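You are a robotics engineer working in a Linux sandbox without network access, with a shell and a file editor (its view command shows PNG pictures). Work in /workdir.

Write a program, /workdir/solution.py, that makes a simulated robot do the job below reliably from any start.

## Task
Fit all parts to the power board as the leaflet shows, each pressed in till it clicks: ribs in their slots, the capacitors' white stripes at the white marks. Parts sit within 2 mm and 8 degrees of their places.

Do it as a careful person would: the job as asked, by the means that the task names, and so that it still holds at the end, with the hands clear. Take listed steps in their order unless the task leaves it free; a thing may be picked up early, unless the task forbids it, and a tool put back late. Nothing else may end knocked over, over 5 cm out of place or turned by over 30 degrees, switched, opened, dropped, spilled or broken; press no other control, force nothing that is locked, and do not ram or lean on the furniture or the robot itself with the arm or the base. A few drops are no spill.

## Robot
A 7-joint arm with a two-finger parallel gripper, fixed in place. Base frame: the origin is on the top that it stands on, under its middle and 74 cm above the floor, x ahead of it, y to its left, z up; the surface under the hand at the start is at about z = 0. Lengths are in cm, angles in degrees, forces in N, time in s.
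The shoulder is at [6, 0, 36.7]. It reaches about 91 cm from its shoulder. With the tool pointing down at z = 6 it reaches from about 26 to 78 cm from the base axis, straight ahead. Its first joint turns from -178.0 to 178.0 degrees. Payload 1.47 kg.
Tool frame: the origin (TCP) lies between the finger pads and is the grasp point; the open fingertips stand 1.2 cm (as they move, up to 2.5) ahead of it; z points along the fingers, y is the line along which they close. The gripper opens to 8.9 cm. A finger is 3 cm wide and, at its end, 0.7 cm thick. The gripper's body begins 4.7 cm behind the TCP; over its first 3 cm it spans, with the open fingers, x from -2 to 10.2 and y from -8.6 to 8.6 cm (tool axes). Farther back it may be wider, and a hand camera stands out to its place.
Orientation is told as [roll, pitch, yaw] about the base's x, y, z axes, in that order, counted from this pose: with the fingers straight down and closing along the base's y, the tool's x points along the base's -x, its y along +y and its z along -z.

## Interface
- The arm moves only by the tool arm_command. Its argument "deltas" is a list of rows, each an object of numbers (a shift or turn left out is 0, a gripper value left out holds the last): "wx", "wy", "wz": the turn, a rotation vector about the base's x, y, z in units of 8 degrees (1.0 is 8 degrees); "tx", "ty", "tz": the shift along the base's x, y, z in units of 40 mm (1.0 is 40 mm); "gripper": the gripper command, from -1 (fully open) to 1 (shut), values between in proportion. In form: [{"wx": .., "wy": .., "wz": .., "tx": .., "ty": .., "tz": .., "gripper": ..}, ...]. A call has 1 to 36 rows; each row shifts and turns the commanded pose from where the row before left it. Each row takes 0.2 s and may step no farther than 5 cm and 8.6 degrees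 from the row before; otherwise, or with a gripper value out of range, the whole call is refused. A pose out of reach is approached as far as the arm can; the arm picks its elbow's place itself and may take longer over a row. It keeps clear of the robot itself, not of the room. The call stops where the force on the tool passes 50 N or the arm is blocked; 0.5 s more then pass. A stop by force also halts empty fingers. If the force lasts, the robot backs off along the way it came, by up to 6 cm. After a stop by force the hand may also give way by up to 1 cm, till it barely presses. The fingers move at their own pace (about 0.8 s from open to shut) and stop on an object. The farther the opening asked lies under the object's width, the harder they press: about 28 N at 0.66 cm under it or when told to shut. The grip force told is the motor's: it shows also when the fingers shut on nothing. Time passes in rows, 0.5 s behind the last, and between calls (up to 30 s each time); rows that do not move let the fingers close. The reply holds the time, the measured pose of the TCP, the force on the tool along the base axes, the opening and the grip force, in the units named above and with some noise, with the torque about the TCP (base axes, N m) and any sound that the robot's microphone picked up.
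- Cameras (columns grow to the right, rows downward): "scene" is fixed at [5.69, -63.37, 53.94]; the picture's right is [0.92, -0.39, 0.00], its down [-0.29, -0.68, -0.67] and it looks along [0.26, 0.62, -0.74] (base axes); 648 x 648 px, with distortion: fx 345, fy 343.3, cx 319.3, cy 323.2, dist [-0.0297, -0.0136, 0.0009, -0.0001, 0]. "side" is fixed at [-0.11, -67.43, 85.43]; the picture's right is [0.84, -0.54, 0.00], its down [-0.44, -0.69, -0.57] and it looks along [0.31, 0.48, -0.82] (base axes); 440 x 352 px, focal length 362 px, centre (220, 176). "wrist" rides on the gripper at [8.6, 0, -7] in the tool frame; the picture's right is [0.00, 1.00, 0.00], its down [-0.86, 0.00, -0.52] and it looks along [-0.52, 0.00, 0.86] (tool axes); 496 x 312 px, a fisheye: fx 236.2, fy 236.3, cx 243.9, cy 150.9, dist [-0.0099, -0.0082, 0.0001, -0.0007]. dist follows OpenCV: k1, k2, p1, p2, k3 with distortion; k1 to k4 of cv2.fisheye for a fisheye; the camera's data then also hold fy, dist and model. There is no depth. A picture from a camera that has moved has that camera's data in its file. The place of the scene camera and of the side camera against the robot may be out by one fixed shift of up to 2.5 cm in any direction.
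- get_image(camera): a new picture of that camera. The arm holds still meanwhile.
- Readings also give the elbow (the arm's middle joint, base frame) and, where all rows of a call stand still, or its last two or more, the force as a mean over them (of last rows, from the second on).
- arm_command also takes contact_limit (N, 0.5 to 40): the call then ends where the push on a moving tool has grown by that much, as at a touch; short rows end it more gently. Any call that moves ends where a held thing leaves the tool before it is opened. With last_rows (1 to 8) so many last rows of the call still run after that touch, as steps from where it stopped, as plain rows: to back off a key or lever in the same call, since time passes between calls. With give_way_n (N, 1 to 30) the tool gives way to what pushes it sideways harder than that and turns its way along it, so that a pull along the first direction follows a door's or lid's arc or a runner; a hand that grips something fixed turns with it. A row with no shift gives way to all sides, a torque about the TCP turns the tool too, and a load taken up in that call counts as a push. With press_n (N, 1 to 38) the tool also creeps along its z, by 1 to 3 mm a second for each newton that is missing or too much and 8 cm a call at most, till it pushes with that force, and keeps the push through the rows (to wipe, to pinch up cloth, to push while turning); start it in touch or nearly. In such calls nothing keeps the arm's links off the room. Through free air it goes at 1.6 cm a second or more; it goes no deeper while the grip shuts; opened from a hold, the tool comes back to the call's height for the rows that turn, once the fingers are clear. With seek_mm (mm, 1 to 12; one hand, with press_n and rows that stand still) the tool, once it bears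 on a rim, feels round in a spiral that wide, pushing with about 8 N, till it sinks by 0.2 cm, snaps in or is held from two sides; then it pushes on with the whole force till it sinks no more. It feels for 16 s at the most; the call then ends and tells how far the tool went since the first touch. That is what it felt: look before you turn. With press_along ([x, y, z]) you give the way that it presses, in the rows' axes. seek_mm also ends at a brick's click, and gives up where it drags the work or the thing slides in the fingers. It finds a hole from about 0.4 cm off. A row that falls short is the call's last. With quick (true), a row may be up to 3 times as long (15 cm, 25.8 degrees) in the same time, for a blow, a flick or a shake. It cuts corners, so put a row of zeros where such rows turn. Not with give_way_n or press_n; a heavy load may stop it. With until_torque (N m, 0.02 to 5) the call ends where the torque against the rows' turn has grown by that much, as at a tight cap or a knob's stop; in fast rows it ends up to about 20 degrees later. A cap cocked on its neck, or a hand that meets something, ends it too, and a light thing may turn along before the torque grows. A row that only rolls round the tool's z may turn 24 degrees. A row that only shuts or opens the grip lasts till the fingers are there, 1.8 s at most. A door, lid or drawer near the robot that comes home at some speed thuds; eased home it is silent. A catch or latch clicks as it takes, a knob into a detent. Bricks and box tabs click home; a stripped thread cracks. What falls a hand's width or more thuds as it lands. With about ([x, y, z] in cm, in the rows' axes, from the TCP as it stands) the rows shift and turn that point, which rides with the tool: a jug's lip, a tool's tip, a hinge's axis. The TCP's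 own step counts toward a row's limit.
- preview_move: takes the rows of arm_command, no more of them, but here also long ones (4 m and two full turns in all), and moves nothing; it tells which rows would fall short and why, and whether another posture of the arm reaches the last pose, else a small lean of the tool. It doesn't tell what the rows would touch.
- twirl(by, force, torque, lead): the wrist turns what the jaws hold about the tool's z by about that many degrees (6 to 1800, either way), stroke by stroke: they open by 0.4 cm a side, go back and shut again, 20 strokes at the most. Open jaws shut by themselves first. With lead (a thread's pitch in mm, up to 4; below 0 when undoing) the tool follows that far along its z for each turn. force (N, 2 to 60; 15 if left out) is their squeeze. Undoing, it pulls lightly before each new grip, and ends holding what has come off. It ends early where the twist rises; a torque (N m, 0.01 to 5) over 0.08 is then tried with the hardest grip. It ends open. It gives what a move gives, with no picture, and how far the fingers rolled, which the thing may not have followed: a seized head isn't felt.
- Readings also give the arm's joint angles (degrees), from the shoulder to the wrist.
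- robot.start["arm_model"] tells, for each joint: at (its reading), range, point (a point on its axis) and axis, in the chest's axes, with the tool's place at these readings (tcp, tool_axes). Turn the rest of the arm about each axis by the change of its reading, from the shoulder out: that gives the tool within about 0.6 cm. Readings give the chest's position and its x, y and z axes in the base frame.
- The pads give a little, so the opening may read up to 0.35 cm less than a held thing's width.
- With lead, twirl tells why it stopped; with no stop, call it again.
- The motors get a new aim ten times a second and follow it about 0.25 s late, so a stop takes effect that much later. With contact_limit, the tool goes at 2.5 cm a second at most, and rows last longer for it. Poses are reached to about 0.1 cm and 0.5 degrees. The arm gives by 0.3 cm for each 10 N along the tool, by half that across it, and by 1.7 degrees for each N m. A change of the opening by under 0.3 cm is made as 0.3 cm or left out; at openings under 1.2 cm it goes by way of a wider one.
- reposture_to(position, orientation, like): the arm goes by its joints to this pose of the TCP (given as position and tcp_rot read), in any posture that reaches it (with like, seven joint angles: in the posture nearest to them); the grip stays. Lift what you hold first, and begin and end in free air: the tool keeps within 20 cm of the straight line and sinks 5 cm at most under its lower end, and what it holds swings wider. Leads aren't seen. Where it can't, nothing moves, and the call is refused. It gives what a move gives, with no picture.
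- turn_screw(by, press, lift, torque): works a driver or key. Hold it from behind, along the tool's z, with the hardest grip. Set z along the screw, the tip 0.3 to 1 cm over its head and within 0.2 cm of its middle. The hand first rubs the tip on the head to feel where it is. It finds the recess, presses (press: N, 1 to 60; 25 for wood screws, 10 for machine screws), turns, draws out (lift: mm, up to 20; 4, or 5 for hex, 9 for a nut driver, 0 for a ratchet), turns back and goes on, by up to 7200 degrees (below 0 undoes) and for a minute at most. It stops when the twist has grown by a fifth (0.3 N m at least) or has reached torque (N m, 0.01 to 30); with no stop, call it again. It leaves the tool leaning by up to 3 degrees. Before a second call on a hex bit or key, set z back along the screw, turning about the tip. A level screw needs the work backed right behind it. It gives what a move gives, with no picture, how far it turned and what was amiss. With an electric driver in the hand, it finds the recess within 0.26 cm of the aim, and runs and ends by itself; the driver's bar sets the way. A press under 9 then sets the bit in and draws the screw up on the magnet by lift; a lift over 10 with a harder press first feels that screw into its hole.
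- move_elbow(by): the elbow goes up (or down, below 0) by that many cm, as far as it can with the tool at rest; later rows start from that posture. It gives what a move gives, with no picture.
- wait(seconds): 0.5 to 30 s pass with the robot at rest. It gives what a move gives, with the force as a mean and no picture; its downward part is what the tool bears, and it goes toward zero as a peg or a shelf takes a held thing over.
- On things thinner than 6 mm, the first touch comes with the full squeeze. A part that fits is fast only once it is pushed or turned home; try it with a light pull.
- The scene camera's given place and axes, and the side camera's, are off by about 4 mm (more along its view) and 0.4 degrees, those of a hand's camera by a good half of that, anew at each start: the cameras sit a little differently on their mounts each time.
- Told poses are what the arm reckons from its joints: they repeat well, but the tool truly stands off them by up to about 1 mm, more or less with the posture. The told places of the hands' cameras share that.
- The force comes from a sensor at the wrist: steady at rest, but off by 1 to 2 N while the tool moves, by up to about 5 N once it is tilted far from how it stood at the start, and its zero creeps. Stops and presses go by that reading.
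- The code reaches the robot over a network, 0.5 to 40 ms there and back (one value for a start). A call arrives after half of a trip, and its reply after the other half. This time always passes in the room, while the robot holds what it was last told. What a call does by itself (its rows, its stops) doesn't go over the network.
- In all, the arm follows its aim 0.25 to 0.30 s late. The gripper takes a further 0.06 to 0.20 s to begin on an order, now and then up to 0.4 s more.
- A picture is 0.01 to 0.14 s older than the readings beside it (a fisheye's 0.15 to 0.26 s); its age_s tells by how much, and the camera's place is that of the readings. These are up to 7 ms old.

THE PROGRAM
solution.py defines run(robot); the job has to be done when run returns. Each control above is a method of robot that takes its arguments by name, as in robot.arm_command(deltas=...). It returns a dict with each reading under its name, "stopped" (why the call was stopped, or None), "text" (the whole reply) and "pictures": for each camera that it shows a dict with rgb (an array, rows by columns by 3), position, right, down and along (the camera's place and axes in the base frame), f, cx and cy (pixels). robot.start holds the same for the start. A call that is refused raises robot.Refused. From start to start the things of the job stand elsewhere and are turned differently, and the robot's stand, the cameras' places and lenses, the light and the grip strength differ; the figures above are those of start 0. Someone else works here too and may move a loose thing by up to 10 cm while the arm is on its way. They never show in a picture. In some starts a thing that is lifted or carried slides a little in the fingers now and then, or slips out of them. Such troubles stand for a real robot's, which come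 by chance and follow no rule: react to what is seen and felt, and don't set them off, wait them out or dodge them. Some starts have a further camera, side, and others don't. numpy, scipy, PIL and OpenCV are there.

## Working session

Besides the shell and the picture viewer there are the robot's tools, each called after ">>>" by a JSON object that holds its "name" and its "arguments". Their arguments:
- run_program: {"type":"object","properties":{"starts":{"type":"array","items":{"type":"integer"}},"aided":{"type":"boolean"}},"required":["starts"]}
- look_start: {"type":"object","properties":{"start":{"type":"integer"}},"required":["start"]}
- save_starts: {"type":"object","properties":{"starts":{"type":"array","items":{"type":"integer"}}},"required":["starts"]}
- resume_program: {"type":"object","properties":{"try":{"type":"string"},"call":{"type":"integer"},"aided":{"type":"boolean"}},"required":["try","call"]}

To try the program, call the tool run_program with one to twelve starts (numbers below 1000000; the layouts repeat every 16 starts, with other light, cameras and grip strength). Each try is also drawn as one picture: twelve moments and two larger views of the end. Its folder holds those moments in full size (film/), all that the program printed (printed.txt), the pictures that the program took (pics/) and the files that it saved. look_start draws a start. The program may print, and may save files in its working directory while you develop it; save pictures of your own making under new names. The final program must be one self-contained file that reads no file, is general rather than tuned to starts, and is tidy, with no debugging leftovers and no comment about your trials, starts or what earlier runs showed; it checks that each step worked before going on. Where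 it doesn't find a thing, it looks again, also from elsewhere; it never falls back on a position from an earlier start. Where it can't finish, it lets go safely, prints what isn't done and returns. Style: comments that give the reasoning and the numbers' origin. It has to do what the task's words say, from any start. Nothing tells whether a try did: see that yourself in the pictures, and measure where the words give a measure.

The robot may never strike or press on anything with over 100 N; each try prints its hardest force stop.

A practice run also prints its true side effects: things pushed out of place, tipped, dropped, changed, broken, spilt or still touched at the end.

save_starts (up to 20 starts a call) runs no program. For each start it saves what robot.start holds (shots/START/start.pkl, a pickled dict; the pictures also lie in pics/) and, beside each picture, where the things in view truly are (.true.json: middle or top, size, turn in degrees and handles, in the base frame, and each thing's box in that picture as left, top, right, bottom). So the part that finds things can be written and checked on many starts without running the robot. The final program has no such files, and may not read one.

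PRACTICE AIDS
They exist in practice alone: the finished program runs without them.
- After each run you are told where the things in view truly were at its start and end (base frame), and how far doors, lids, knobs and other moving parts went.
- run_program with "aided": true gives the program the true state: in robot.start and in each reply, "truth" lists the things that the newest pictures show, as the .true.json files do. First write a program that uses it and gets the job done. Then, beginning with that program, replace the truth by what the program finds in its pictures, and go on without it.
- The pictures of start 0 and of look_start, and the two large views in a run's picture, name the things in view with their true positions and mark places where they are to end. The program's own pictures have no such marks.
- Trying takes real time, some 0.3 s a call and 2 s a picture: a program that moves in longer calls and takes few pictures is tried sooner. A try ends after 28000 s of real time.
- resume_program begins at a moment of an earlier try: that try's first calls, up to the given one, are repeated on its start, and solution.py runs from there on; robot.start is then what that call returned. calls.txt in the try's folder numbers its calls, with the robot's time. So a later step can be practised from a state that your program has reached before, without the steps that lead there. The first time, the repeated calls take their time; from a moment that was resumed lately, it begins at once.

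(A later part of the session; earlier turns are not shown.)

>>> {"name": "run_program", "arguments": {"starts": [1,6,12], "aided": true}}

```text
start 1: the program ran to its end; ended at 6278 s after 3313 calls; force stops 0; side effects: none; picture: runs/013_start1/film.png
truly, at the start (base frame, cm): capacitor middle [54.4, -17.1, 1.5], turned -5.0 degrees; capacitor middle [48.6, 0.7, 1.5], turned -70.0 degrees; capacitor middle [42.7, -18.3, 1.5], turned 123.0 degrees; capacitor middle [46.9, 5.3, 1.5], turned 160.0 degrees; ring choke middle [30.1, 5.1, 1.4], turned -157.0 degrees; relay middle [23.6, -5.3, 1.3], turned -45.0 degrees; relay middle [56.5, -6.0, 1.3], turned 100.0 degrees; control card middle [12.1, -47.9, 3.2], turned -112.0 degrees; driver card middle [14.6, -42.0, 3.2], turned -112.0 degrees; orange fuse middle [10.5, -40.3, 2.6], turned -112.0 degrees; orange fuse middle [4.3, -44.7, 2.6], turned -112.0 degrees; yellow fuse middle [8.0, -46.2, 2.6], turned -112.0 degrees; orange fuse middle [6.8, -38.8, 2.6], turned -112.0 degrees; short terminal block middle [10.9, -15.2, 0.8], turned 11.0 degrees; long terminal block middle [27.6, -34.6, 1.1], turned -131.0 degrees; kitting block middle [38.8, -2.1, 1.3], turned -136.0 degrees
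truly, at the end (base frame, cm): capacitor middle [25.8, -29.2, 4.9], turned -123.0 degrees; capacitor middle [34.7, -20.3, 4.9], turned -138.0 degrees; capacitor middle [28.7, -26.2, 4.9], turned -128.0 degrees; capacitor middle [31.7, -23.2, 4.9], turned -135.0 degrees; ring choke middle [22.1, -32.9, 4.8], turned -135.0 degrees; relay middle [31.0, -17.1, 4.3], turned -134.0 degrees; relay middle [28.0, -20.3, 4.4], turned -135.0 degrees; control card middle [12.1, -47.9, 3.2], turned -112.0 degrees; driver card middle [14.6, -42.0, 3.2], turned -112.0 degrees; orange fuse middle [10.5, -40.3, 2.6], turned -112.0 degrees; orange fuse middle [4.3, -44.7, 2.6], turned -112.0 degrees; yellow fuse middle [8.0, -46.2, 2.6], turned -112.0 degrees; orange fuse middle [6.8, -38.8, 2.6], turned -112.0 degrees; short terminal block middle [10.9, -15.2, 0.8], turned 11.0 degrees; long terminal block middle [27.6, -34.6, 1.1], turned -131.0 degrees; kitting block middle [7.3, -42.4, 1.4], turned -112.0 degrees
', 'ora', 'ora', 'ora', 'yel'] real 5093
6039 EXAMINE [-18. -50.   1.] #883-886  [('bla', 0.67), ('bla', 0.57)]
6093 EXAMINE [-14. -46.   2.] #887-890  [('bla', 0.72), ('bla', 0.61), ('cop', 0.45)]
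6133 EXAMINE [  5. -43.   6.] #891-893 orang ERR[ 0.01 -0.07  0.01] tilt 0/2 yaw -1 []
6148 EXAMINE [ 14. -11.   6.] #894-896  []
6165 EXAMINE [42.  2.  2.] #897-899  []
6177 EXAMINE [ 41. -12.   6.] #900-902  []
6188 EXAMINE [43. -6.  2.] #903-905  []
6199 EXAMINE [41. -8.  2.] #906-908  []
6210 EXAMINE [46. -3.  2.] #909-911  []
6223 EXAMINE [32.  1.  2.] #912-914  []
6237 EXAMINE [36.  5.  2.] #915-917  []
6252 EXAMINE [  3. -36.   2.] #918-920  []
6259 EXAMINE [ 29. -53.   5.] #921-923  []
6259 TAKE relay at [ 19. -56.  11.] cost 6.0 w 2.6 mg 0.60 lean 18->30 table up
6275   hover #924 sh 0.76 e 0.23 moved [ 0.08 -0.2  -0.05] ERR[ -8.6  -35.58   6.96] tilt 35/25 yaw 141
relay: the relay isn't where it was
No view from there: no free way
No view from there: no free way
No view from there: no free way
No view from there: no free way
No view from there: no free way
No view from there: no free way
Traceback (most recent call last):
  File "solution.py", line 1956, in fill
    hand.take(move)
    ~~~~~~~~~^^^^^^
  File "solution.py", line 2016, in g
    r=f(self,*a,**k)
  File "solution.py", line 1759, in take
    raise Changed(f"the {part.kind.name} isn't where it was")
<run_path>.Changed: the relay isn't where it was

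During handling of the above exception, another exception occurred:

Traceback (most recent call last):
  File "solution.py", line 2039, in run
    try: j.run()
         ~~~~~^^
  File "solution.py", line 1978, in run
    if not self.fill(socket):
           ~~~~~~~~~^^^^^^^^
  File "solution.py", line 1967, in fill
    self.recover(isinstance(trouble, Changed))
    ~~~~~~~~~~~~^^^^^^^^^^^^^^^^^^^^^^^^^^^^^^
  File "solution.py", line 1973, in recover
    self.bench.survey(widely=True)
    ~~~~~~~~~~~~~~~~~^^^^^^^^^^^^^
  File "solution.py", line 2016, in g
    r=f(self,*a,**k)
  File "solution.py", line 1408, in survey
    views = [self.eye.overlook(place, room) for place in places]
             ~~~~~~~~~~~~~~~~~^^^^^^^^^^^^^
  File "solution.py", line 981, in overlook
    return self.look_from(np.array(tools), np.array(costs), room)
           ~~~~~~~~~~~~~~^^^^^^^^^^^^^^^^^^^^^^^^^^^^^^^^^^^^^^^^
  File "solution.py", line 1016, in look_from
    raise Trouble("can't get a view")
<run_path>.Trouble: can't get a view

6278 END fitted 7 real 5336

start 6: the program ran to its end; ended at 3063 s after 1977 calls; force stops 1, the hardest at 53 N; side effects: none; picture: runs/013_start6/film.png
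truly, at the start (base frame, cm): capacitor middle [71.7, -44.4, 1.5], turned 17.0 degrees; capacitor middle [66.1, -50.9, 1.5], turned -19.0 degrees; capacitor middle [53.4, -45.5, 1.5], turned -71.0 degrees; capacitor middle [76.5, -32.4, 1.5], turned -45.0 degrees; ring choke middle [54.4, -22.7, 1.5], turned -147.0 degrees; relay middle [65.9, -21.7, 1.6], turned 12.0 degrees; relay middle [44.5, -20.7, 1.3], turned -83.0 degrees; control card middle [10.8, -30.5, 3.2], turned -153.0 degrees; driver card middle [16.5, -27.7, 3.2], turned -153.0 degrees; orange fuse middle [14.5, -23.7, 2.6], turned -153.0 degrees; orange fuse middle [7.0, -23.0, 2.6], turned -153.0 degrees; yellow fuse middle [8.8, -26.6, 2.6], turned -153.0 degrees; orange fuse middle [12.7, -20.1, 2.6], turned -153.0 degrees; short terminal block middle [17.1, -31.3, 1.4], turned 79.0 degrees; long terminal block middle [4.2, -56.7, 0.8], turned -5.0 degrees; copper winding middle [-6.5, -31.3, 0.7], turned -180.0 degrees
truly, at the end (base frame, cm): capacitor middle [41.0, -38.8, 4.9], turned -179.0 degrees; capacitor middle [36.8, -38.9, 4.9], turned -180.0 degrees; capacitor middle [45.2, -38.9, 4.9], turned 176.0 degrees; capacitor middle [32.6, -38.9, 4.9], turned 178.0 degrees; ring choke middle [27.4, -38.9, 4.8], turned -180.0 degrees; relay middle [44.8, -34.0, 4.3], turned 180.0 degrees; relay middle [40.4, -34.0, 4.3], turned -180.0 degrees; control card middle [34.6, -34.0, 4.7], turned -180.0 degrees; driver card middle [27.4, -35.5, 3.7], turned 174.0 degrees; orange fuse middle [45.2, -28.2, 4.1], turned 180.0 degrees; orange fuse middle [45.2, -30.9, 4.1], turned 0.0 degrees; yellow fuse middle [40.4, -30.9, 4.1], turned 1.0 degrees; orange fuse middle [40.4, -28.2, 4.1],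 turned 180.0 degrees; short terminal block middle [49.6, -16.6, 1.5], turned -91.0 degrees; long terminal block middle [4.2, -56.7, 0.8], turned -5.0 degrees; kitting block middle [59.6, -32.7, 1.3], turned 179.0 degrees
t 1/3 yaw -179
2980   let go at [ 49.05 -16.48   1.01] f [1. 1. 1.]
2983 TAKE short terminal block at [ 49. -16.   2.] cost 5.2 w 2.2 mg 0.60 lean 0->0 table up
2985   hover #449 sh 0.28 e 0.66 moved [ 0.45  0.07 -0.  ] ERR[-0.25  0.17 -0.  ] tilt 0/0 yaw -179
2991   hold #450 sh 0.19 e 0.82 d [-0.37  0.41  2.45 -0.36] ERR[-0.7   0.17 -0.36] tilt 3/0 yaw -180
2991   took w 2.25 grip 29
2992   hold #451 sh 0.19 e 0.83 d [-0.2   0.13  0.93 -0.42] ERR[-0.86  0.22 -0.55] tilt 1/3 yaw -179
2996   let go at [ 48.96 -16.52   1.05] f [1. 0. 1.]
2999 TAKE short terminal block at [ 49. -16.   2.] cost 5.2 w 2.2 mg 0.60 lean 0->0 table up
3000   hover #452 sh 0.32 e 0.53 moved [ 0.48  0.04 -0.  ] ERR[-0.32  0.24 -0.  ] tilt 0/0 yaw -179
3006   hold #453 sh 0.20 e 0.79 d [-0.36  0.39  2.39 -0.28] ERR[-0.61  0.18 -0.43] tilt 2/0 yaw -179
3006   took w 2.25 grip 28
3008   hold #454 sh 0.20 e 0.79 d [-0.11  0.1   0.69 -0.54] ERR[-0.73  0.19 -0.43] tilt 0/3 yaw -179
3012   let go at [ 49.02 -16.51   1.1 ] f [2. 0. 0.]
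3014 TAKE short terminal block at [ 49. -16.   2.] cost 5.2 w 2.2 mg 0.60 lean 0->0 table up
3016   hover #455 sh 0.33 e 0.57 moved [ 0.43  0.06 -0.  ] ERR[-0.27  0.26 -0.  ] tilt 0/0 yaw -179
3022   hold #456 sh 0.19 e 0.80 d [-0.41  0.39  1.94 -0.36] ERR[-0.62  0.18 -0.41] tilt 2/0 yaw -180
3022   took w 2.25 grip 28
3024   hold #457 sh 0.20 e 0.82 d [-0.12  0.14  0.97 -0.52] ERR[-0.77  0.2  -0.55] tilt 1/2 yaw -179
3027   let go at [ 48.97 -16.47   1.04] f [1. 0. 1.]
3030 TAKE short terminal block at [ 49. -16.   2.] cost 5.2 w 2.2 mg 0.60 lean 0->0 table up
3032   hover #458 sh 0.32 e 0.61 moved [ 0.43  0.07 -0.  ] ERR[-0.27  0.17 -0.  ] tilt 0/0 yaw -180
3038   hold #459 sh 0.20 e 0.79 d [-0.34  0.31  1.74 -0.39] ERR[-0.6  0.2 -0.3] tilt 2/0 yaw -180
3038   took w 2.25 grip 28
3039   hold #460 sh 0.19 e 0.81 d [-0.14  0.16  0.69 -0.33] ERR[-0.74  0.19 -0.48] tilt 1/2 yaw -180
3043   let go at [ 49.01 -16.56   1.1 ] f [1. 0. 1.]
3046 TAKE short terminal block at [ 49. -16.   2.] cost 5.2 w 2.2 mg 0.60 lean 0->0 table up
3047   hover #461 sh 0.30 e 0.63 moved [ 0.41  0.01 -0.  ] ERR[-0.29  0.21 -0.  ] tilt 0/0 yaw -180
3054   hold #462 sh 0.19 e 0.79 d [-0.37  0.36  2.54 -0.32] ERR[-0.67  0.21 -0.4 ] tilt 3/0 yaw -180
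3054   took w 2.25 grip 28
3055   hold #463 sh 0.19 e 0.79 d [-0.1   0.08  0.38 -0.23] ERR[-0.75  0.16 -0.45] tilt 1/3 yaw -179
3059   let go at [ 48.99 -16.46   1.11] f [1. 0. 1.]
Not done: short terminal block
3063 END fitted 14 real 2378

start 12: the program ran to its end; ended at 2008 s after 1236 calls; force stops 0; side effects: none; picture: runs/013_start12/film.png
truly, at the start (base frame, cm): capacitor middle [15.1, 56.3, 1.5], turned 73.0 degrees; capacitor middle [23.6, 45.2, 1.5], turned 41.0 degrees; capacitor middle [22.8, 37.6, 2.1], turned 49.0 degrees; capacitor middle [14.1, 30.2, 3.4], turned -20.0 degrees; ring choke middle [25.8, 14.8, 0.9], turned -171.0 degrees; relay middle [34.4, 21.2, 1.3], turned -179.0 degrees; relay middle [23.9, 31.2, 1.7], turned -21.0 degrees; control card middle [64.6, 32.5, 3.2], turned 4.0 degrees; driver card middle [58.2, 32.1, 3.2], turned 4.0 degrees; orange fuse middle [58.5, 27.6, 2.6], turned 4.0 degrees; orange fuse middle [65.2, 24.1, 2.6], turned 4.0 degrees; yellow fuse middle [64.9, 28.1, 2.6], turned 4.0 degrees; orange fuse middle [58.8, 23.6, 2.6], turned 4.0 degrees; short terminal block middle [57.0, 15.6, 1.4], turned 175.0 degrees; long terminal block middle [72.8, 27.0, 0.8], turned 105.0 degrees; power board leaflet middle [46.4, 55.0, 13.3], turned 2.0 degrees
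truly, at the end (base frame, cm): capacitor middle [42.4, 38.9, 4.9], turned -3.0 degrees; capacitor middle [38.2, 38.8, 4.9], turned 1.0 degrees; capacitor middle [34.0, 38.8, 4.9], turned -13.0 degrees; capacitor middle [29.8, 38.9, 4.9], turned 0.0 degrees; ring choke middle [47.6, 38.9, 4.8], turned 180.0 degrees; relay middle [47.0, 17.2, 1.9], turned -120.0 degrees; relay middle [30.2, 34.0, 4.3], turned 0.0 degrees; control card middle [64.6, 32.5, 3.2], turned 4.0 degrees; driver card middle [58.2, 32.1, 3.2], turned 4.0 degrees; orange fuse middle [58.5, 27.6, 2.6], turned 4.0 degrees; orange fuse middle [65.2, 24.1, 2.6], turned 4.0 degrees; yellow fuse middle [64.9, 28.1, 2.6], turned 4.0 degrees; orange fuse middle [58.8, 23.6, 2.6], turned 4.0 degrees; short terminal block middle [57.0, 15.6, 1.4], turned 175.0 degrees; long terminal block middle [72.8, 27.0, 0.8], turned 105.0 degrees; kitting block middle [15.2, 32.8, 1.3], turned 0.0 degrees
 'ora', 'yel', 'ora', 'ora'] real 925
relay: can't get a view
1214 SURVEY #182 mount [ 0.04  0.31 -0.15][ 0.4  0.1 -0.3] ['[38.98 34.07 -0.  ][-0.1 -0.1  0.1]', '[15.15 32.79 -0.  ][0.  0.  0.3]', '[61.78 25.97 -0.  ][0.  0.  4.3]'] ['lon', 'dri', 'con', 'sho', 'ora', 'yel', 'ora', 'ora'] real 1007
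relay: can't get a view
1309 SURVEY #201 mount [ 0.    0.31 -0.14][ 0.4  0.2 -0.5] ['[38.99 34.07 -0.  ][-0.1 -0.1  0.3]', '[15.09 32.79 -0.  ][0.  0.  0.6]', '[61.82 25.92 -0.  ][0.  0.  4.4]'] ['dri', 'lon', 'con', 'yel', 'sho', 'ora', 'ora', 'ora'] real 1087
relay: can't get a view
1404 SURVEY #220 mount [ 0.04  0.29 -0.13][ 0.3  0.1 -0.3] ['[38.99 34.06 -0.  ][-0.1 -0.1  0.1]', '[15.15 32.78 -0.  ][0.  0.  0.3]', '[61.8  25.94 -0.  ][0.  0.  4.4]'] ['lon', 'dri', 'con', 'sho', 'ora', 'yel', 'ora', 'ora', 'dri?'] real 1168
relay: can't get a view
1500 SURVEY #239 mount [-0.05  0.31 -0.13][ 0.4  0.3 -0.5] ['[38.99 34.06 -0.  ][-0.2 -0.1  0.4]', '[15.16 32.79 -0.  ][0.  0.  0.7]', '[61.82 25.9  -0.  ][0.  0.  4.6]'] ['lon', 'dri', 'con', 'sho', 'ora', 'yel', 'ora', 'ora'] real 1247
relay: can't get a view
1592 SURVEY #258 mount [ 0.07  0.29 -0.14][ 0.4  0.  -0.4] ['[38.98 34.07 -0.  ][-0.1 -0.1  0.2]', '[15.16 32.81 -0.  ][0.  0.  0.4]', '[61.78 25.93 -0.  ][0.  0.  4.4]'] ['lon', 'dri', 'con', 'ora', 'sho', 'yel', 'ora', 'ora'] real 1323
relay: can't get a view
1687 SURVEY #277 mount [ 0.06  0.34 -0.15][ 0.5  0.1 -0.4] ['[38.99 34.08 -0.  ][-0.1 -0.1  0.2]', '[15.15 32.81 -0.  ][0.  0.  0.4]', '[61.79 25.94 -0.  ][0.  0.  4.4]'] ['lon', 'dri', 'con', 'sho', 'yel', 'ora', 'ora', 'ora'] real 1401
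relay: can't get a view
1784 SURVEY #296 mount [ 0.03  0.32 -0.14][ 0.4  0.1 -0.4] ['[38.98 34.07 -0.  ][-0.1 -0.1  0.2]', '[15.15 32.8  -0.  ][0.  0.  0.4]', '[61.81 25.94 -0.  ][0.  0.  4.4]'] ['con', 'lon', 'dri', 'ora', 'sho', 'yel', 'ora', 'ora'] real 1479
relay: can't get a view
1879 SURVEY #315 mount [ 0.02  0.31 -0.14][ 0.4  0.1 -0.4] ['[38.98 34.06 -0.  ][-0.2 -0.1  0.3]', '[15.15 32.79 -0.  ][0.  0.  0.4]', '[61.78 25.92 -0.  ][0.  0.  4.4]'] ['lon', 'dri', 'con', 'ora', 'sho', 'yel', 'ora', 'ora'] real 1559
1902 EXAMINE [47. 18.  2.] #315-318  [('bla', 0.7)]
relay: can't get a view
2005 SURVEY #338 mount [ 0.06  0.31 -0.16][ 0.4  0.  -0.3] ['[39.   34.05 -0.  ][-0.2 -0.1  0.1]', '[15.16 32.81 -0.  ][0.  0.  0.3]', '[61.8  25.95 -0.  ][0.  0.  4.2]'] ['lon', 'dri', 'con', 'ora', 'sho', 'yel', 'ora', 'ora'] real 1674
Not done: relay
2008 END fitted 6 real 1675
```

```bash
cd /workdir; wc runs/013_start*/printed.txt; cut -c1-190 runs/013_start6/printed.txt | head -150
```

```text
  492  6358 34534 runs/013_start1/printed.txt
  189  3022 15628 runs/013_start12/printed.txt
  478  7415 37150 runs/013_start6/printed.txt
 1159 16795 87312 total
  84 SURVEY #16 mount [-0.11  0.09 -0.06][-0.   0.   0.1] ['[ 35.98 -34.02  -0.  ][   0.1   -0.1 -179.8]', '[ 59.76 -32.67  -0.  ][   0.     0.  -179.8]', '[ 10.69 -23.33  -0.  ][   0.     0
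  84 TAKE capacitor at [ 54. -46.   2.] cost 12.0 w 3.0 mg 0.25 lean 20->20 table lying
 106   hover #16 sh 0.39 e 0.41 moved [ 0.22  0.01 -0.52] ERR[ 0.34 -0.01 -0.5 ] tilt 87/90 yaw -178
 112   hold #17 sh 0.32 e 0.63 d [-0.04 -0.12  1.82  1.42] ERR[ 0.3   0.09 -0.45] tilt 85/86 yaw 178
 112   took w 3.00 grip 28
 120   hold #18 sh 0.33 e 0.67 d [-0.07 -0.06 -0.42 -0.64] ERR[-0.27  0.27 -0.33] tilt 90/91 yaw 179
 123   let go at [45.47 -9.96  1.2 ] f [0. 0. 0.]
 138 EXAMINE [ 46. -10.   2.] #19-21 capac ERR[-0.02  0.07 -0.07] tilt 90/90 yaw 1 []
 138 TAKE capacitor at [ 46. -10.   1.] cost 7.9 w 3.0 mg 0.60 lean 30->60 ring nests up
 148   hover #22 sh 0.40 e 0.59 moved [-0.19  0.01 -0.38] ERR[-0.2   0.08 -0.45] tilt 84/90 yaw 20
 154   hold #23 sh 0.45 e 0.58 d [-0.18  0.11 -0.76 -0.17] ERR[-0.45  0.12 -0.39] tilt 85/90 yaw 18
 154   took w 2.97 grip 28
 161   hold #24 sh 0.33 e 0.54 d [-0.13  0.05  0.2   3.17] ERR[-0.04 -0.28 -0.64] tilt 3/5 yaw 84
 161   socket d [-0.05 -0.05] e 0.43
 165   let go at [ 55.55 -38.98   3.56] f [ 1. -0.  0.]
 183 EXAMINE [ 56. -39.   3.] #25-27 capac ERR[-0.06  0.17 -0.  ] tilt 31/33 yaw 2 []
 183 TAKE capacitor at [ 56. -40.   3.] cost 5.5 w 3.0 mg 0.60 lean 1->30 ring nests up
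 198   hover #28 sh 0.15 e 0.89 moved [ 0.02  0.08 -0.21] ERR[-0.03  0.25 -0.21] tilt 31/33 yaw 2
 204   hold #29 sh 0.31 e 0.76 d [-0.08 -0.06 -1.49 -0.17] ERR[-0.03  0.28 -0.2 ] tilt 33/32 yaw 2
 204   took w 3.00 grip 28
 209   hold #30 sh 0.59 e 0.46 d [-0.74  0.85 -1.94  0.87] ERR[-0.15  0.28 -1.41] tilt 2/1 yaw 2
 209   socket d [-0.09 -0.01] e 0.59
 210   hold #31 sh 0.50 e 0.54 d [ 0.13 -0.13  0.92  1.23] ERR[-0.09  0.26 -1.2 ] tilt 1/2 yaw -0
 210   socket d [-0.02 -0.1 ] e 0.62
 215   let go at [ 59.78 -38.92   3.01] f [-1.  0.  0.]
 234 EXAMINE [ 60. -39.   3.] #32-34 capac ERR[-0.01  0.15 -0.01] tilt 23/24 yaw -0 []
 234 TAKE capacitor at [ 59. -38.   3.] cost 5.2 w 3.0 mg 0.60 lean 8->15 ring nests up
 253   hover #35 sh 0.28 e 0.74 moved [-0.08 -0.01 -0.07] ERR[-0.09  0.14 -0.08] tilt 24/24 yaw 2
 259   hold #36 sh 0.30 e 0.62 d [-0.09  0.07 -0.28 -2.44] ERR[-0.23  0.2  -0.23] tilt 23/24 yaw 5
 259   took w 2.97 grip 28
 264   hold #37 sh 0.34 e 0.58 d [-0.02  0.05  0.12 -0.67] ERR[-0.19 -0.09 -0.12] tilt 0/1 yaw 6
 264   socket d [-0.05  0.04] e 0.54
 268   let go at [ 55.53 -38.84   4.19] f [ 0. -0.  0.]
 280 EXAMINE [ 56. -39.   3.] #38-40 capac ERR[-0.1   0.12 -0.08] tilt 32/32 yaw -3 []
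 280 TAKE capacitor at [ 55. -39.   4.] cost 5.3 w 3.0 mg 0.60 lean 17->15 ring nests up
 295   hover #41 sh 0.31 e 0.83 moved [ 0.13  0.12 -0.14] ERR[ 0.03  0.24 -0.22] tilt 31/32 yaw -2
 302   hold #42 sh 0.60 e 0.30 d [-0.61  0.1   2.55 -0.65] ERR[ 0.56  0.63 -0.14] tilt 29/32 yaw -3
 302   took w 2.97 grip 28
 307   hold #43 sh 0.31 e 0.74 d [ 0.43 -0.26 -3.55 -3.16] ERR[-0.13  0.09 -0.11] tilt 5/5 yaw 2
 307   socket d [-0.16 -0.02] e 0.61
 308   hold #44 sh 0.30 e 0.82 d [-0.02  0.05  0.54 -0.5 ] ERR[-0.18  0.14 -0.16] tilt 1/1 yaw 2
 308   socket d [-0.16 -0.02] e 0.63
 313   let go at [ 59.57 -38.87   3.25] f [-0.  0.  0.]
 330 EXAMINE [ 60. -39.   3.] #45-47 capac ERR[-0.06  0.16 -0.02] tilt 0/0 yaw -2 []
 330 TAKE capacitor at [ 60. -39.   3.] cost 0.9 w 3.0 mg 0.60 lean 0->0 board FINAL
 340   hover #48 sh 0.20 e 0.85 moved [-0.02  0.01 -0.  ] ERR[-0.08  0.17 -0.03] tilt 0/0 yaw -3
 347   hold #49 sh 0.22 e 0.79 d [-0.19  0.13 -0.42 -6.37] ERR[-0.16  0.22 -0.17] tilt 1/0 yaw 3
 347   took w 2.97 grip 28
 351   hold #50 sh 0.19 e 0.78 d [ 0.07 -0.02  0.15  0.29] ERR[-0.03  0.28 -0.12] tilt 0/1 yaw 3
 351   socket d [-0.02 -0.07] e 0.36
 354   press 9 f [-1.  3.  3.] off [0.02 0.26 0.51]   
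 356   press 19 f [-2.  3. 15.] off [-0.02  0.26  0.33]   
 358   hold #51 sh 0.24 e 0.80 d [-0.02  0.05  0.27 -0.63] ERR[-0.05  0.35 -0.13] tilt 1/1 yaw 4
 358   let go at [ 45.15 -38.55   5.17] f [ 2. -2.  3.]
 366   press 12 f [-1.  1.  7.] off [ 45.27 -38.84  10.25]   
 368   press 24 f [-2.  3. 20.] off [ 45.27 -38.83   9.85] heard: snap  
 388 EXAMINE [ 72. -43.   2.] #52-54 capac ERR[-0.04  0.15 -0.05] tilt 90/90 yaw 90 []
 388 TAKE capacitor at [ 72. -44.   1.] cost 12.7 w 4.6 mg 0.60 lean 30->30 table lying
 396   hover #55 sh 0.24 e 0.62 moved [-0.02 -0.02 -0.06] ERR[-0.06  0.12 -0.11] tilt 90/90 yaw 93
 402   hold #56 sh 0.09 e 0.92 d [-0.3   0.26 -0.22 -0.54] ERR[ 0.07 -0.22 -0.19] tilt 90/90 yaw 36
 402   took w 4.47 grip 28
 410   hold #57 sh 0.22 e 0.79 d [ 0.09 -0.2  -0.91 -0.08] ERR[ 0.01  0.24 -0.09] tilt 90/90 yaw 27
 413   let go at [45.52 -9.99  1.46] f [-0.  0.  0.]
 425 EXAMINE [ 46. -10.   2.] #58-60 capac ERR[-0.05  0.04 -0.06] tilt 90/90 yaw -180 []
 425 TAKE capacitor at [ 45. -10.   1.] cost 7.9 w 3.0 mg 0.60 lean 30->60 ring nests up
 437   hover #61 sh 0.35 e 0.73 moved [-0.32  0.01 -0.28] ERR[-0.36  0.05 -0.34] tilt 87/90 yaw 143
 444   hold #62 sh 0.20 e 0.81 d [-0.01 -0.02  2.    3.21] ERR[-0.31  0.11 -0.3 ] tilt 85/90 yaw 98
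 444   took w 3.00 grip 28
 453   hold #63 sh 0.12 e 0.86 d [-0.09  0.04  0.42  2.36] ERR[ 0.09 -0.16 -0.48] tilt 2/5 yaw -0
 453   socket d [-0.12 -0.01] e 0.34
 458   let go at [ 55.52 -38.93   3.73] f [ 1. -0.  0.]
 476 EXAMINE [ 55. -39.   3.] #64-66 capac ERR[-0.07  0.15 -0.04] tilt 38/38 yaw 4 []
 476 TAKE capacitor at [ 55. -40.   3.] cost 5.8 w 3.0 mg 0.60 lean 8->30 ring nests up
 487   hover #67 sh 0.18 e 0.85 moved [ 0.   -0.15 -0.22] ERR[-0.07  0.01 -0.26] tilt 37/38 yaw 4
 494   hold #68 sh 0.22 e 0.68 d [-0.17  0.18 -0.67  0.61] ERR[-0.   -0.24 -0.45] tilt 37/38 yaw 3
 494   took w 3.00 grip 28
 499   hold #69 sh 0.22 e 0.89 d [-0.01 -0.05  0.27 -0.94] ERR[-0.26 -0.28 -0.08] tilt 0/1 yaw 3
 499   socket d [-0.17  0.07] e 0.73
 503   let go at [ 59.64 -38.79   4.21] f [ 1. -0.  0.]
 516 EXAMINE [ 60. -39.   3.] #70-72 capac ERR[-0.06  0.14 -0.08] tilt 63/64 yaw 6 []
 516 TAKE capacitor at [ 59. -39.   3.] cost 6.5 w 3.0 mg 0.60 lean 33->30 ring nests up
 532   hover #73 sh 0.25 e 0.84 moved [-0.08 -0.12 -0.29] ERR[-0.14  0.02 -0.37] tilt 61/64 yaw 2
 538   hold #74 sh 0.44 e 0.65 d [-0.04 -0.   -0.53 -0.21] ERR[-0.12  0.   -0.36] tilt 61/64 yaw 2
 538   took w 3.00 grip 28
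 543   hold #75 sh 0.28 e 0.84 d [-0.03  0.19  2.95 -0.09] ERR[-0.28 -0.35 -0.16] tilt 3/3 yaw 1
 543   socket d [-0.18  0.17] e 0.59
 547   let go at [ 55.46 -38.67   4.18] f [0. 0. 0.]
 560 EXAMINE [ 55. -39.   3.] #76-78 capac ERR[-0.08  0.07 -0.12] tilt 58/60 yaw 12 []
 560 TAKE capacitor at [ 55. -40.   3.] cost 6.2 w 3.0 mg 0.40 lean 28->30 ring nests up
 576   hover #79 sh 0.24 e 0.80 moved [-0.03 -0.14 -0.3 ] ERR[-0.11 -0.07 -0.42] tilt 58/60 yaw 8
 583   hold #80 sh 0.34 e 0.69 d [-0.01 -0.02 -0.42  0.53] ERR[-0.11 -0.08 -0.34] tilt 58/60 yaw 7
 583   took w 2.97 grip 28
 590   hold #81 sh 0.16 e 0.93 d [0.08 0.04 1.04 0.08] ERR[ 0.25  0.43 -0.11] tilt 1/2 yaw 4
 590   socket d [-0.11 -0.05] e 0.63
 594   let go at [ 63.93 -32.77   4.18] f [-0.  0.  0.]
 608 EXAMINE [ 64. -33.   3.] #82-84 capac ERR[ 0.    0.16 -0.13] tilt 54/55 yaw 11 []
 608 TAKE capacitor at [ 64. -32.   3.] cost 6.1 w 3.0 mg 0.40 lean 24->30 ring nests up
 620   hover #85 sh 0.14 e 0.83 moved [-0.1  -0.13 -0.08] ERR[-0.1   0.03 -0.21] tilt 54/55 yaw 6
 629   hold #86 sh 0.48 e 0.78 d [-0.08 -0.17 -5.22  1.72] ERR[-0.13 -0.03  0.05] tilt 59/55 yaw -1
 629   took w 3.00 grip 28
 635   hold #87 sh 0.56 e 0.46 d [-0.28  0.45  1.29 -0.67] ERR[-0.01  0.24 -0.65] tilt 1/4 yaw 2
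 635   socket d [-0.15  0.04] e 0.57
 636   hold #88 sh 0.55 e 0.42 d [-0.2   0.23  0.41  0.52] ERR[-0.07  0.28 -1.02] tilt 1/3 yaw 1
 636   socket d [-0.21 -0.01] e 0.61
 638   hold #89 sh 0.53 e 0.43 d [-0.28  0.22  0.21  0.42] ERR[-0.13  0.3  -1.33] tilt 0/3 yaw 2
 638   socket d [-0.22 -0.04] e 0.59
 644   let go at [ 59.59 -38.95   2.93] f [-0. -0.  0.]
 661 EXAMINE [ 60. -39.   3.] #90-92 capac ERR[-0.03  0.15 -0.  ] tilt 32/34 yaw -7 []
 661 TAKE capacitor at [ 59. -38.   3.] cost 5.3 w 3.0 mg 0.60 lean 17->15 ring nests up
 674   hover #93 sh 0.17 e 0.87 moved [-0.05  0.01 -0.13] ERR[-0.08  0.16 -0.14] tilt 35/34 yaw -5
 681   hold #94 sh 0.25 e 0.68 d [-0.15  0.07 -0.04 -0.89] ERR[-0.1   0.27 -0.28] tilt 35/35 yaw -2
 681   took w 2.97 grip 28
 686   hold #95 sh 0.23 e 0.81 d [-0.02  0.07 -0.54 -3.54] ERR[-0.36 -0.19 -0.11] tilt 1/0 yaw 2
 686   socket d [-0.29  0.11] e 0.51
 690   let go at [ 55.3  -38.8    4.14] f [ 0. -0.  0.]
 703 EXAMINE [ 55. -39.   3.] #96-98 capac ERR[-0.07  0.14 -0.1 ] tilt 51/52 yaw -7 []
 703 TAKE capacitor at [ 55. -39.   3.] cost 5.7 w 3.0 mg 0.60 lean 21->30 ring nests up
 715   hover #99 sh 0.13 e 0.90 moved [ 0.19  0.1  -0.12] ERR[ 0.12  0.24 -0.21] tilt 51/52 yaw -6
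 722   hold #100 sh 0.23 e 0.84 d [-0.16 -0.01 -2.38  1.04] ERR[ 0.23  0.28 -0.1 ] tilt 53/52 yaw -7
 722   took w 3.00 grip 28
 727   hold #101 sh 0.54 e 0.44 d [-0.38  0.41 -0.28 -1.23] ERR[ 0.01  0.14 -0.8 ] tilt 2/1 yaw -4
 727   socket d [-0.26 -0.06] e 0.58
 728   hold #102 sh 0.51 e 0.46 d [-0.17  0.19  0.51  1.35] ERR[-0.06  0.2  -1.02] tilt 0/2 yaw -6
 728   socket d [-0.22 -0.01] e 0.60
 729   hold #103 sh 0.51 e 0.54 d [-0.07  0.13  2.16  2.25] ERR[-0.01  0.25 -1.24] tilt 2/1 yaw -8
 729   socket d [-0.26 -0.11] e 0.59
 734   let go at [ 59.55 -39.01   3.09] f [-0.  0. -0.]
 752 EXAMINE [ 60. -39.   3.] #104-106 capac ERR[-0.05  0.14  0.03] tilt 19/21 yaw 3 []
 752 TAKE capacitor at [ 59. -39.   4.] cost 1.3 w 3.0 mg 0.60 lean 19->0 board FINAL
 767   hover #107 sh 0.15 e 0.87 moved [-0.05  0.07 -0.21] ERR[-0.1   0.21 -0.18] tilt 21/21 yaw 3
 774   hold #108 sh 0.25 e 0.73 d [-0.07 -0.01  0.14  0.05] ERR[-0.1   0.23 -0.27] tilt 21/22 yaw 3
 774   took w 3.00 grip 28
 781   hold #109 sh 0.32 e 0.79 d [ 0.15  0.01 -0.97  3.42] ERR[ 0.23  0.19 -0.19] tilt 1/1 yaw -1
 781   socket d [-0.03  0.03] e 0.42
 784   press 8 f [1. 1. 2.] off [0.27 0.02 0.53]   
 786   press 19 f [-1.  3. 15.] off [0.31 0.06 0.29]   
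 787   hold #110 sh 0.39 e 0.76 d [ 0.04 -0.08 -0.43  3.99] ERR[ 0.19  0.27 -0.14] tilt 1/1 yaw -5
 787   let go at [ 41.19 -38.63   5.26] f [ 2. -2.  3.]
 797   press 12 f [-1.  0.  7.] off [ 41.16 -39.    10.26]   
 799   press 24 f [-2.  2. 21.] off [ 41.17 -39.08  10.21]   
 801   press 32 f [-2.  2. 28.] off [ 41.06 -38.96   9.78] heard: snap  
 817 EXAMINE [ 67. -51.   2.] #111-113 capac ERR[-0.07  0.19 -0.06] tilt 90/90 yaw 90 []
 817 TAKE capacitor at [ 66. -51.   1.] cost 14.4 w 3.0 mg 0.25 lean 25->25 table lying
 829   hover #114 sh 0.16 e 0.62 moved [-0.05  0.04 -0.25] ERR[-0.12  0.23 -0.32] tilt 90/90 yaw 90
 835   hold #115 sh 0.24 e 0.45 d [-0.28  0.16 12.83 -0.16] ERR[-0.38  0.14 -0.51] tilt 102/90 yaw 61
 835   took w 3.00 grip 28
 842   hold #116 sh 0.28 e 0.59 d [ 0.24 -0.12 -6.32 -0.33] ERR[ 0.37  0.11 -0.28] tilt 84/78 yaw 46
 843   hold #117 sh 0.24 e 0.66 d [ 0.07  0.   -1.18 -0.23] ERR[ 0.21  0.1  -0.29] tilt 89/84 yaw 75
 846   let go at [ 45.46 -10.01   1.32] f [ 0.  0. -1.]
 861 EXAMINE [ 46. -10.   2.] #118-120 capac ERR[ 0.01  0.12 -0.05] tilt 90/90 yaw 0 []
```

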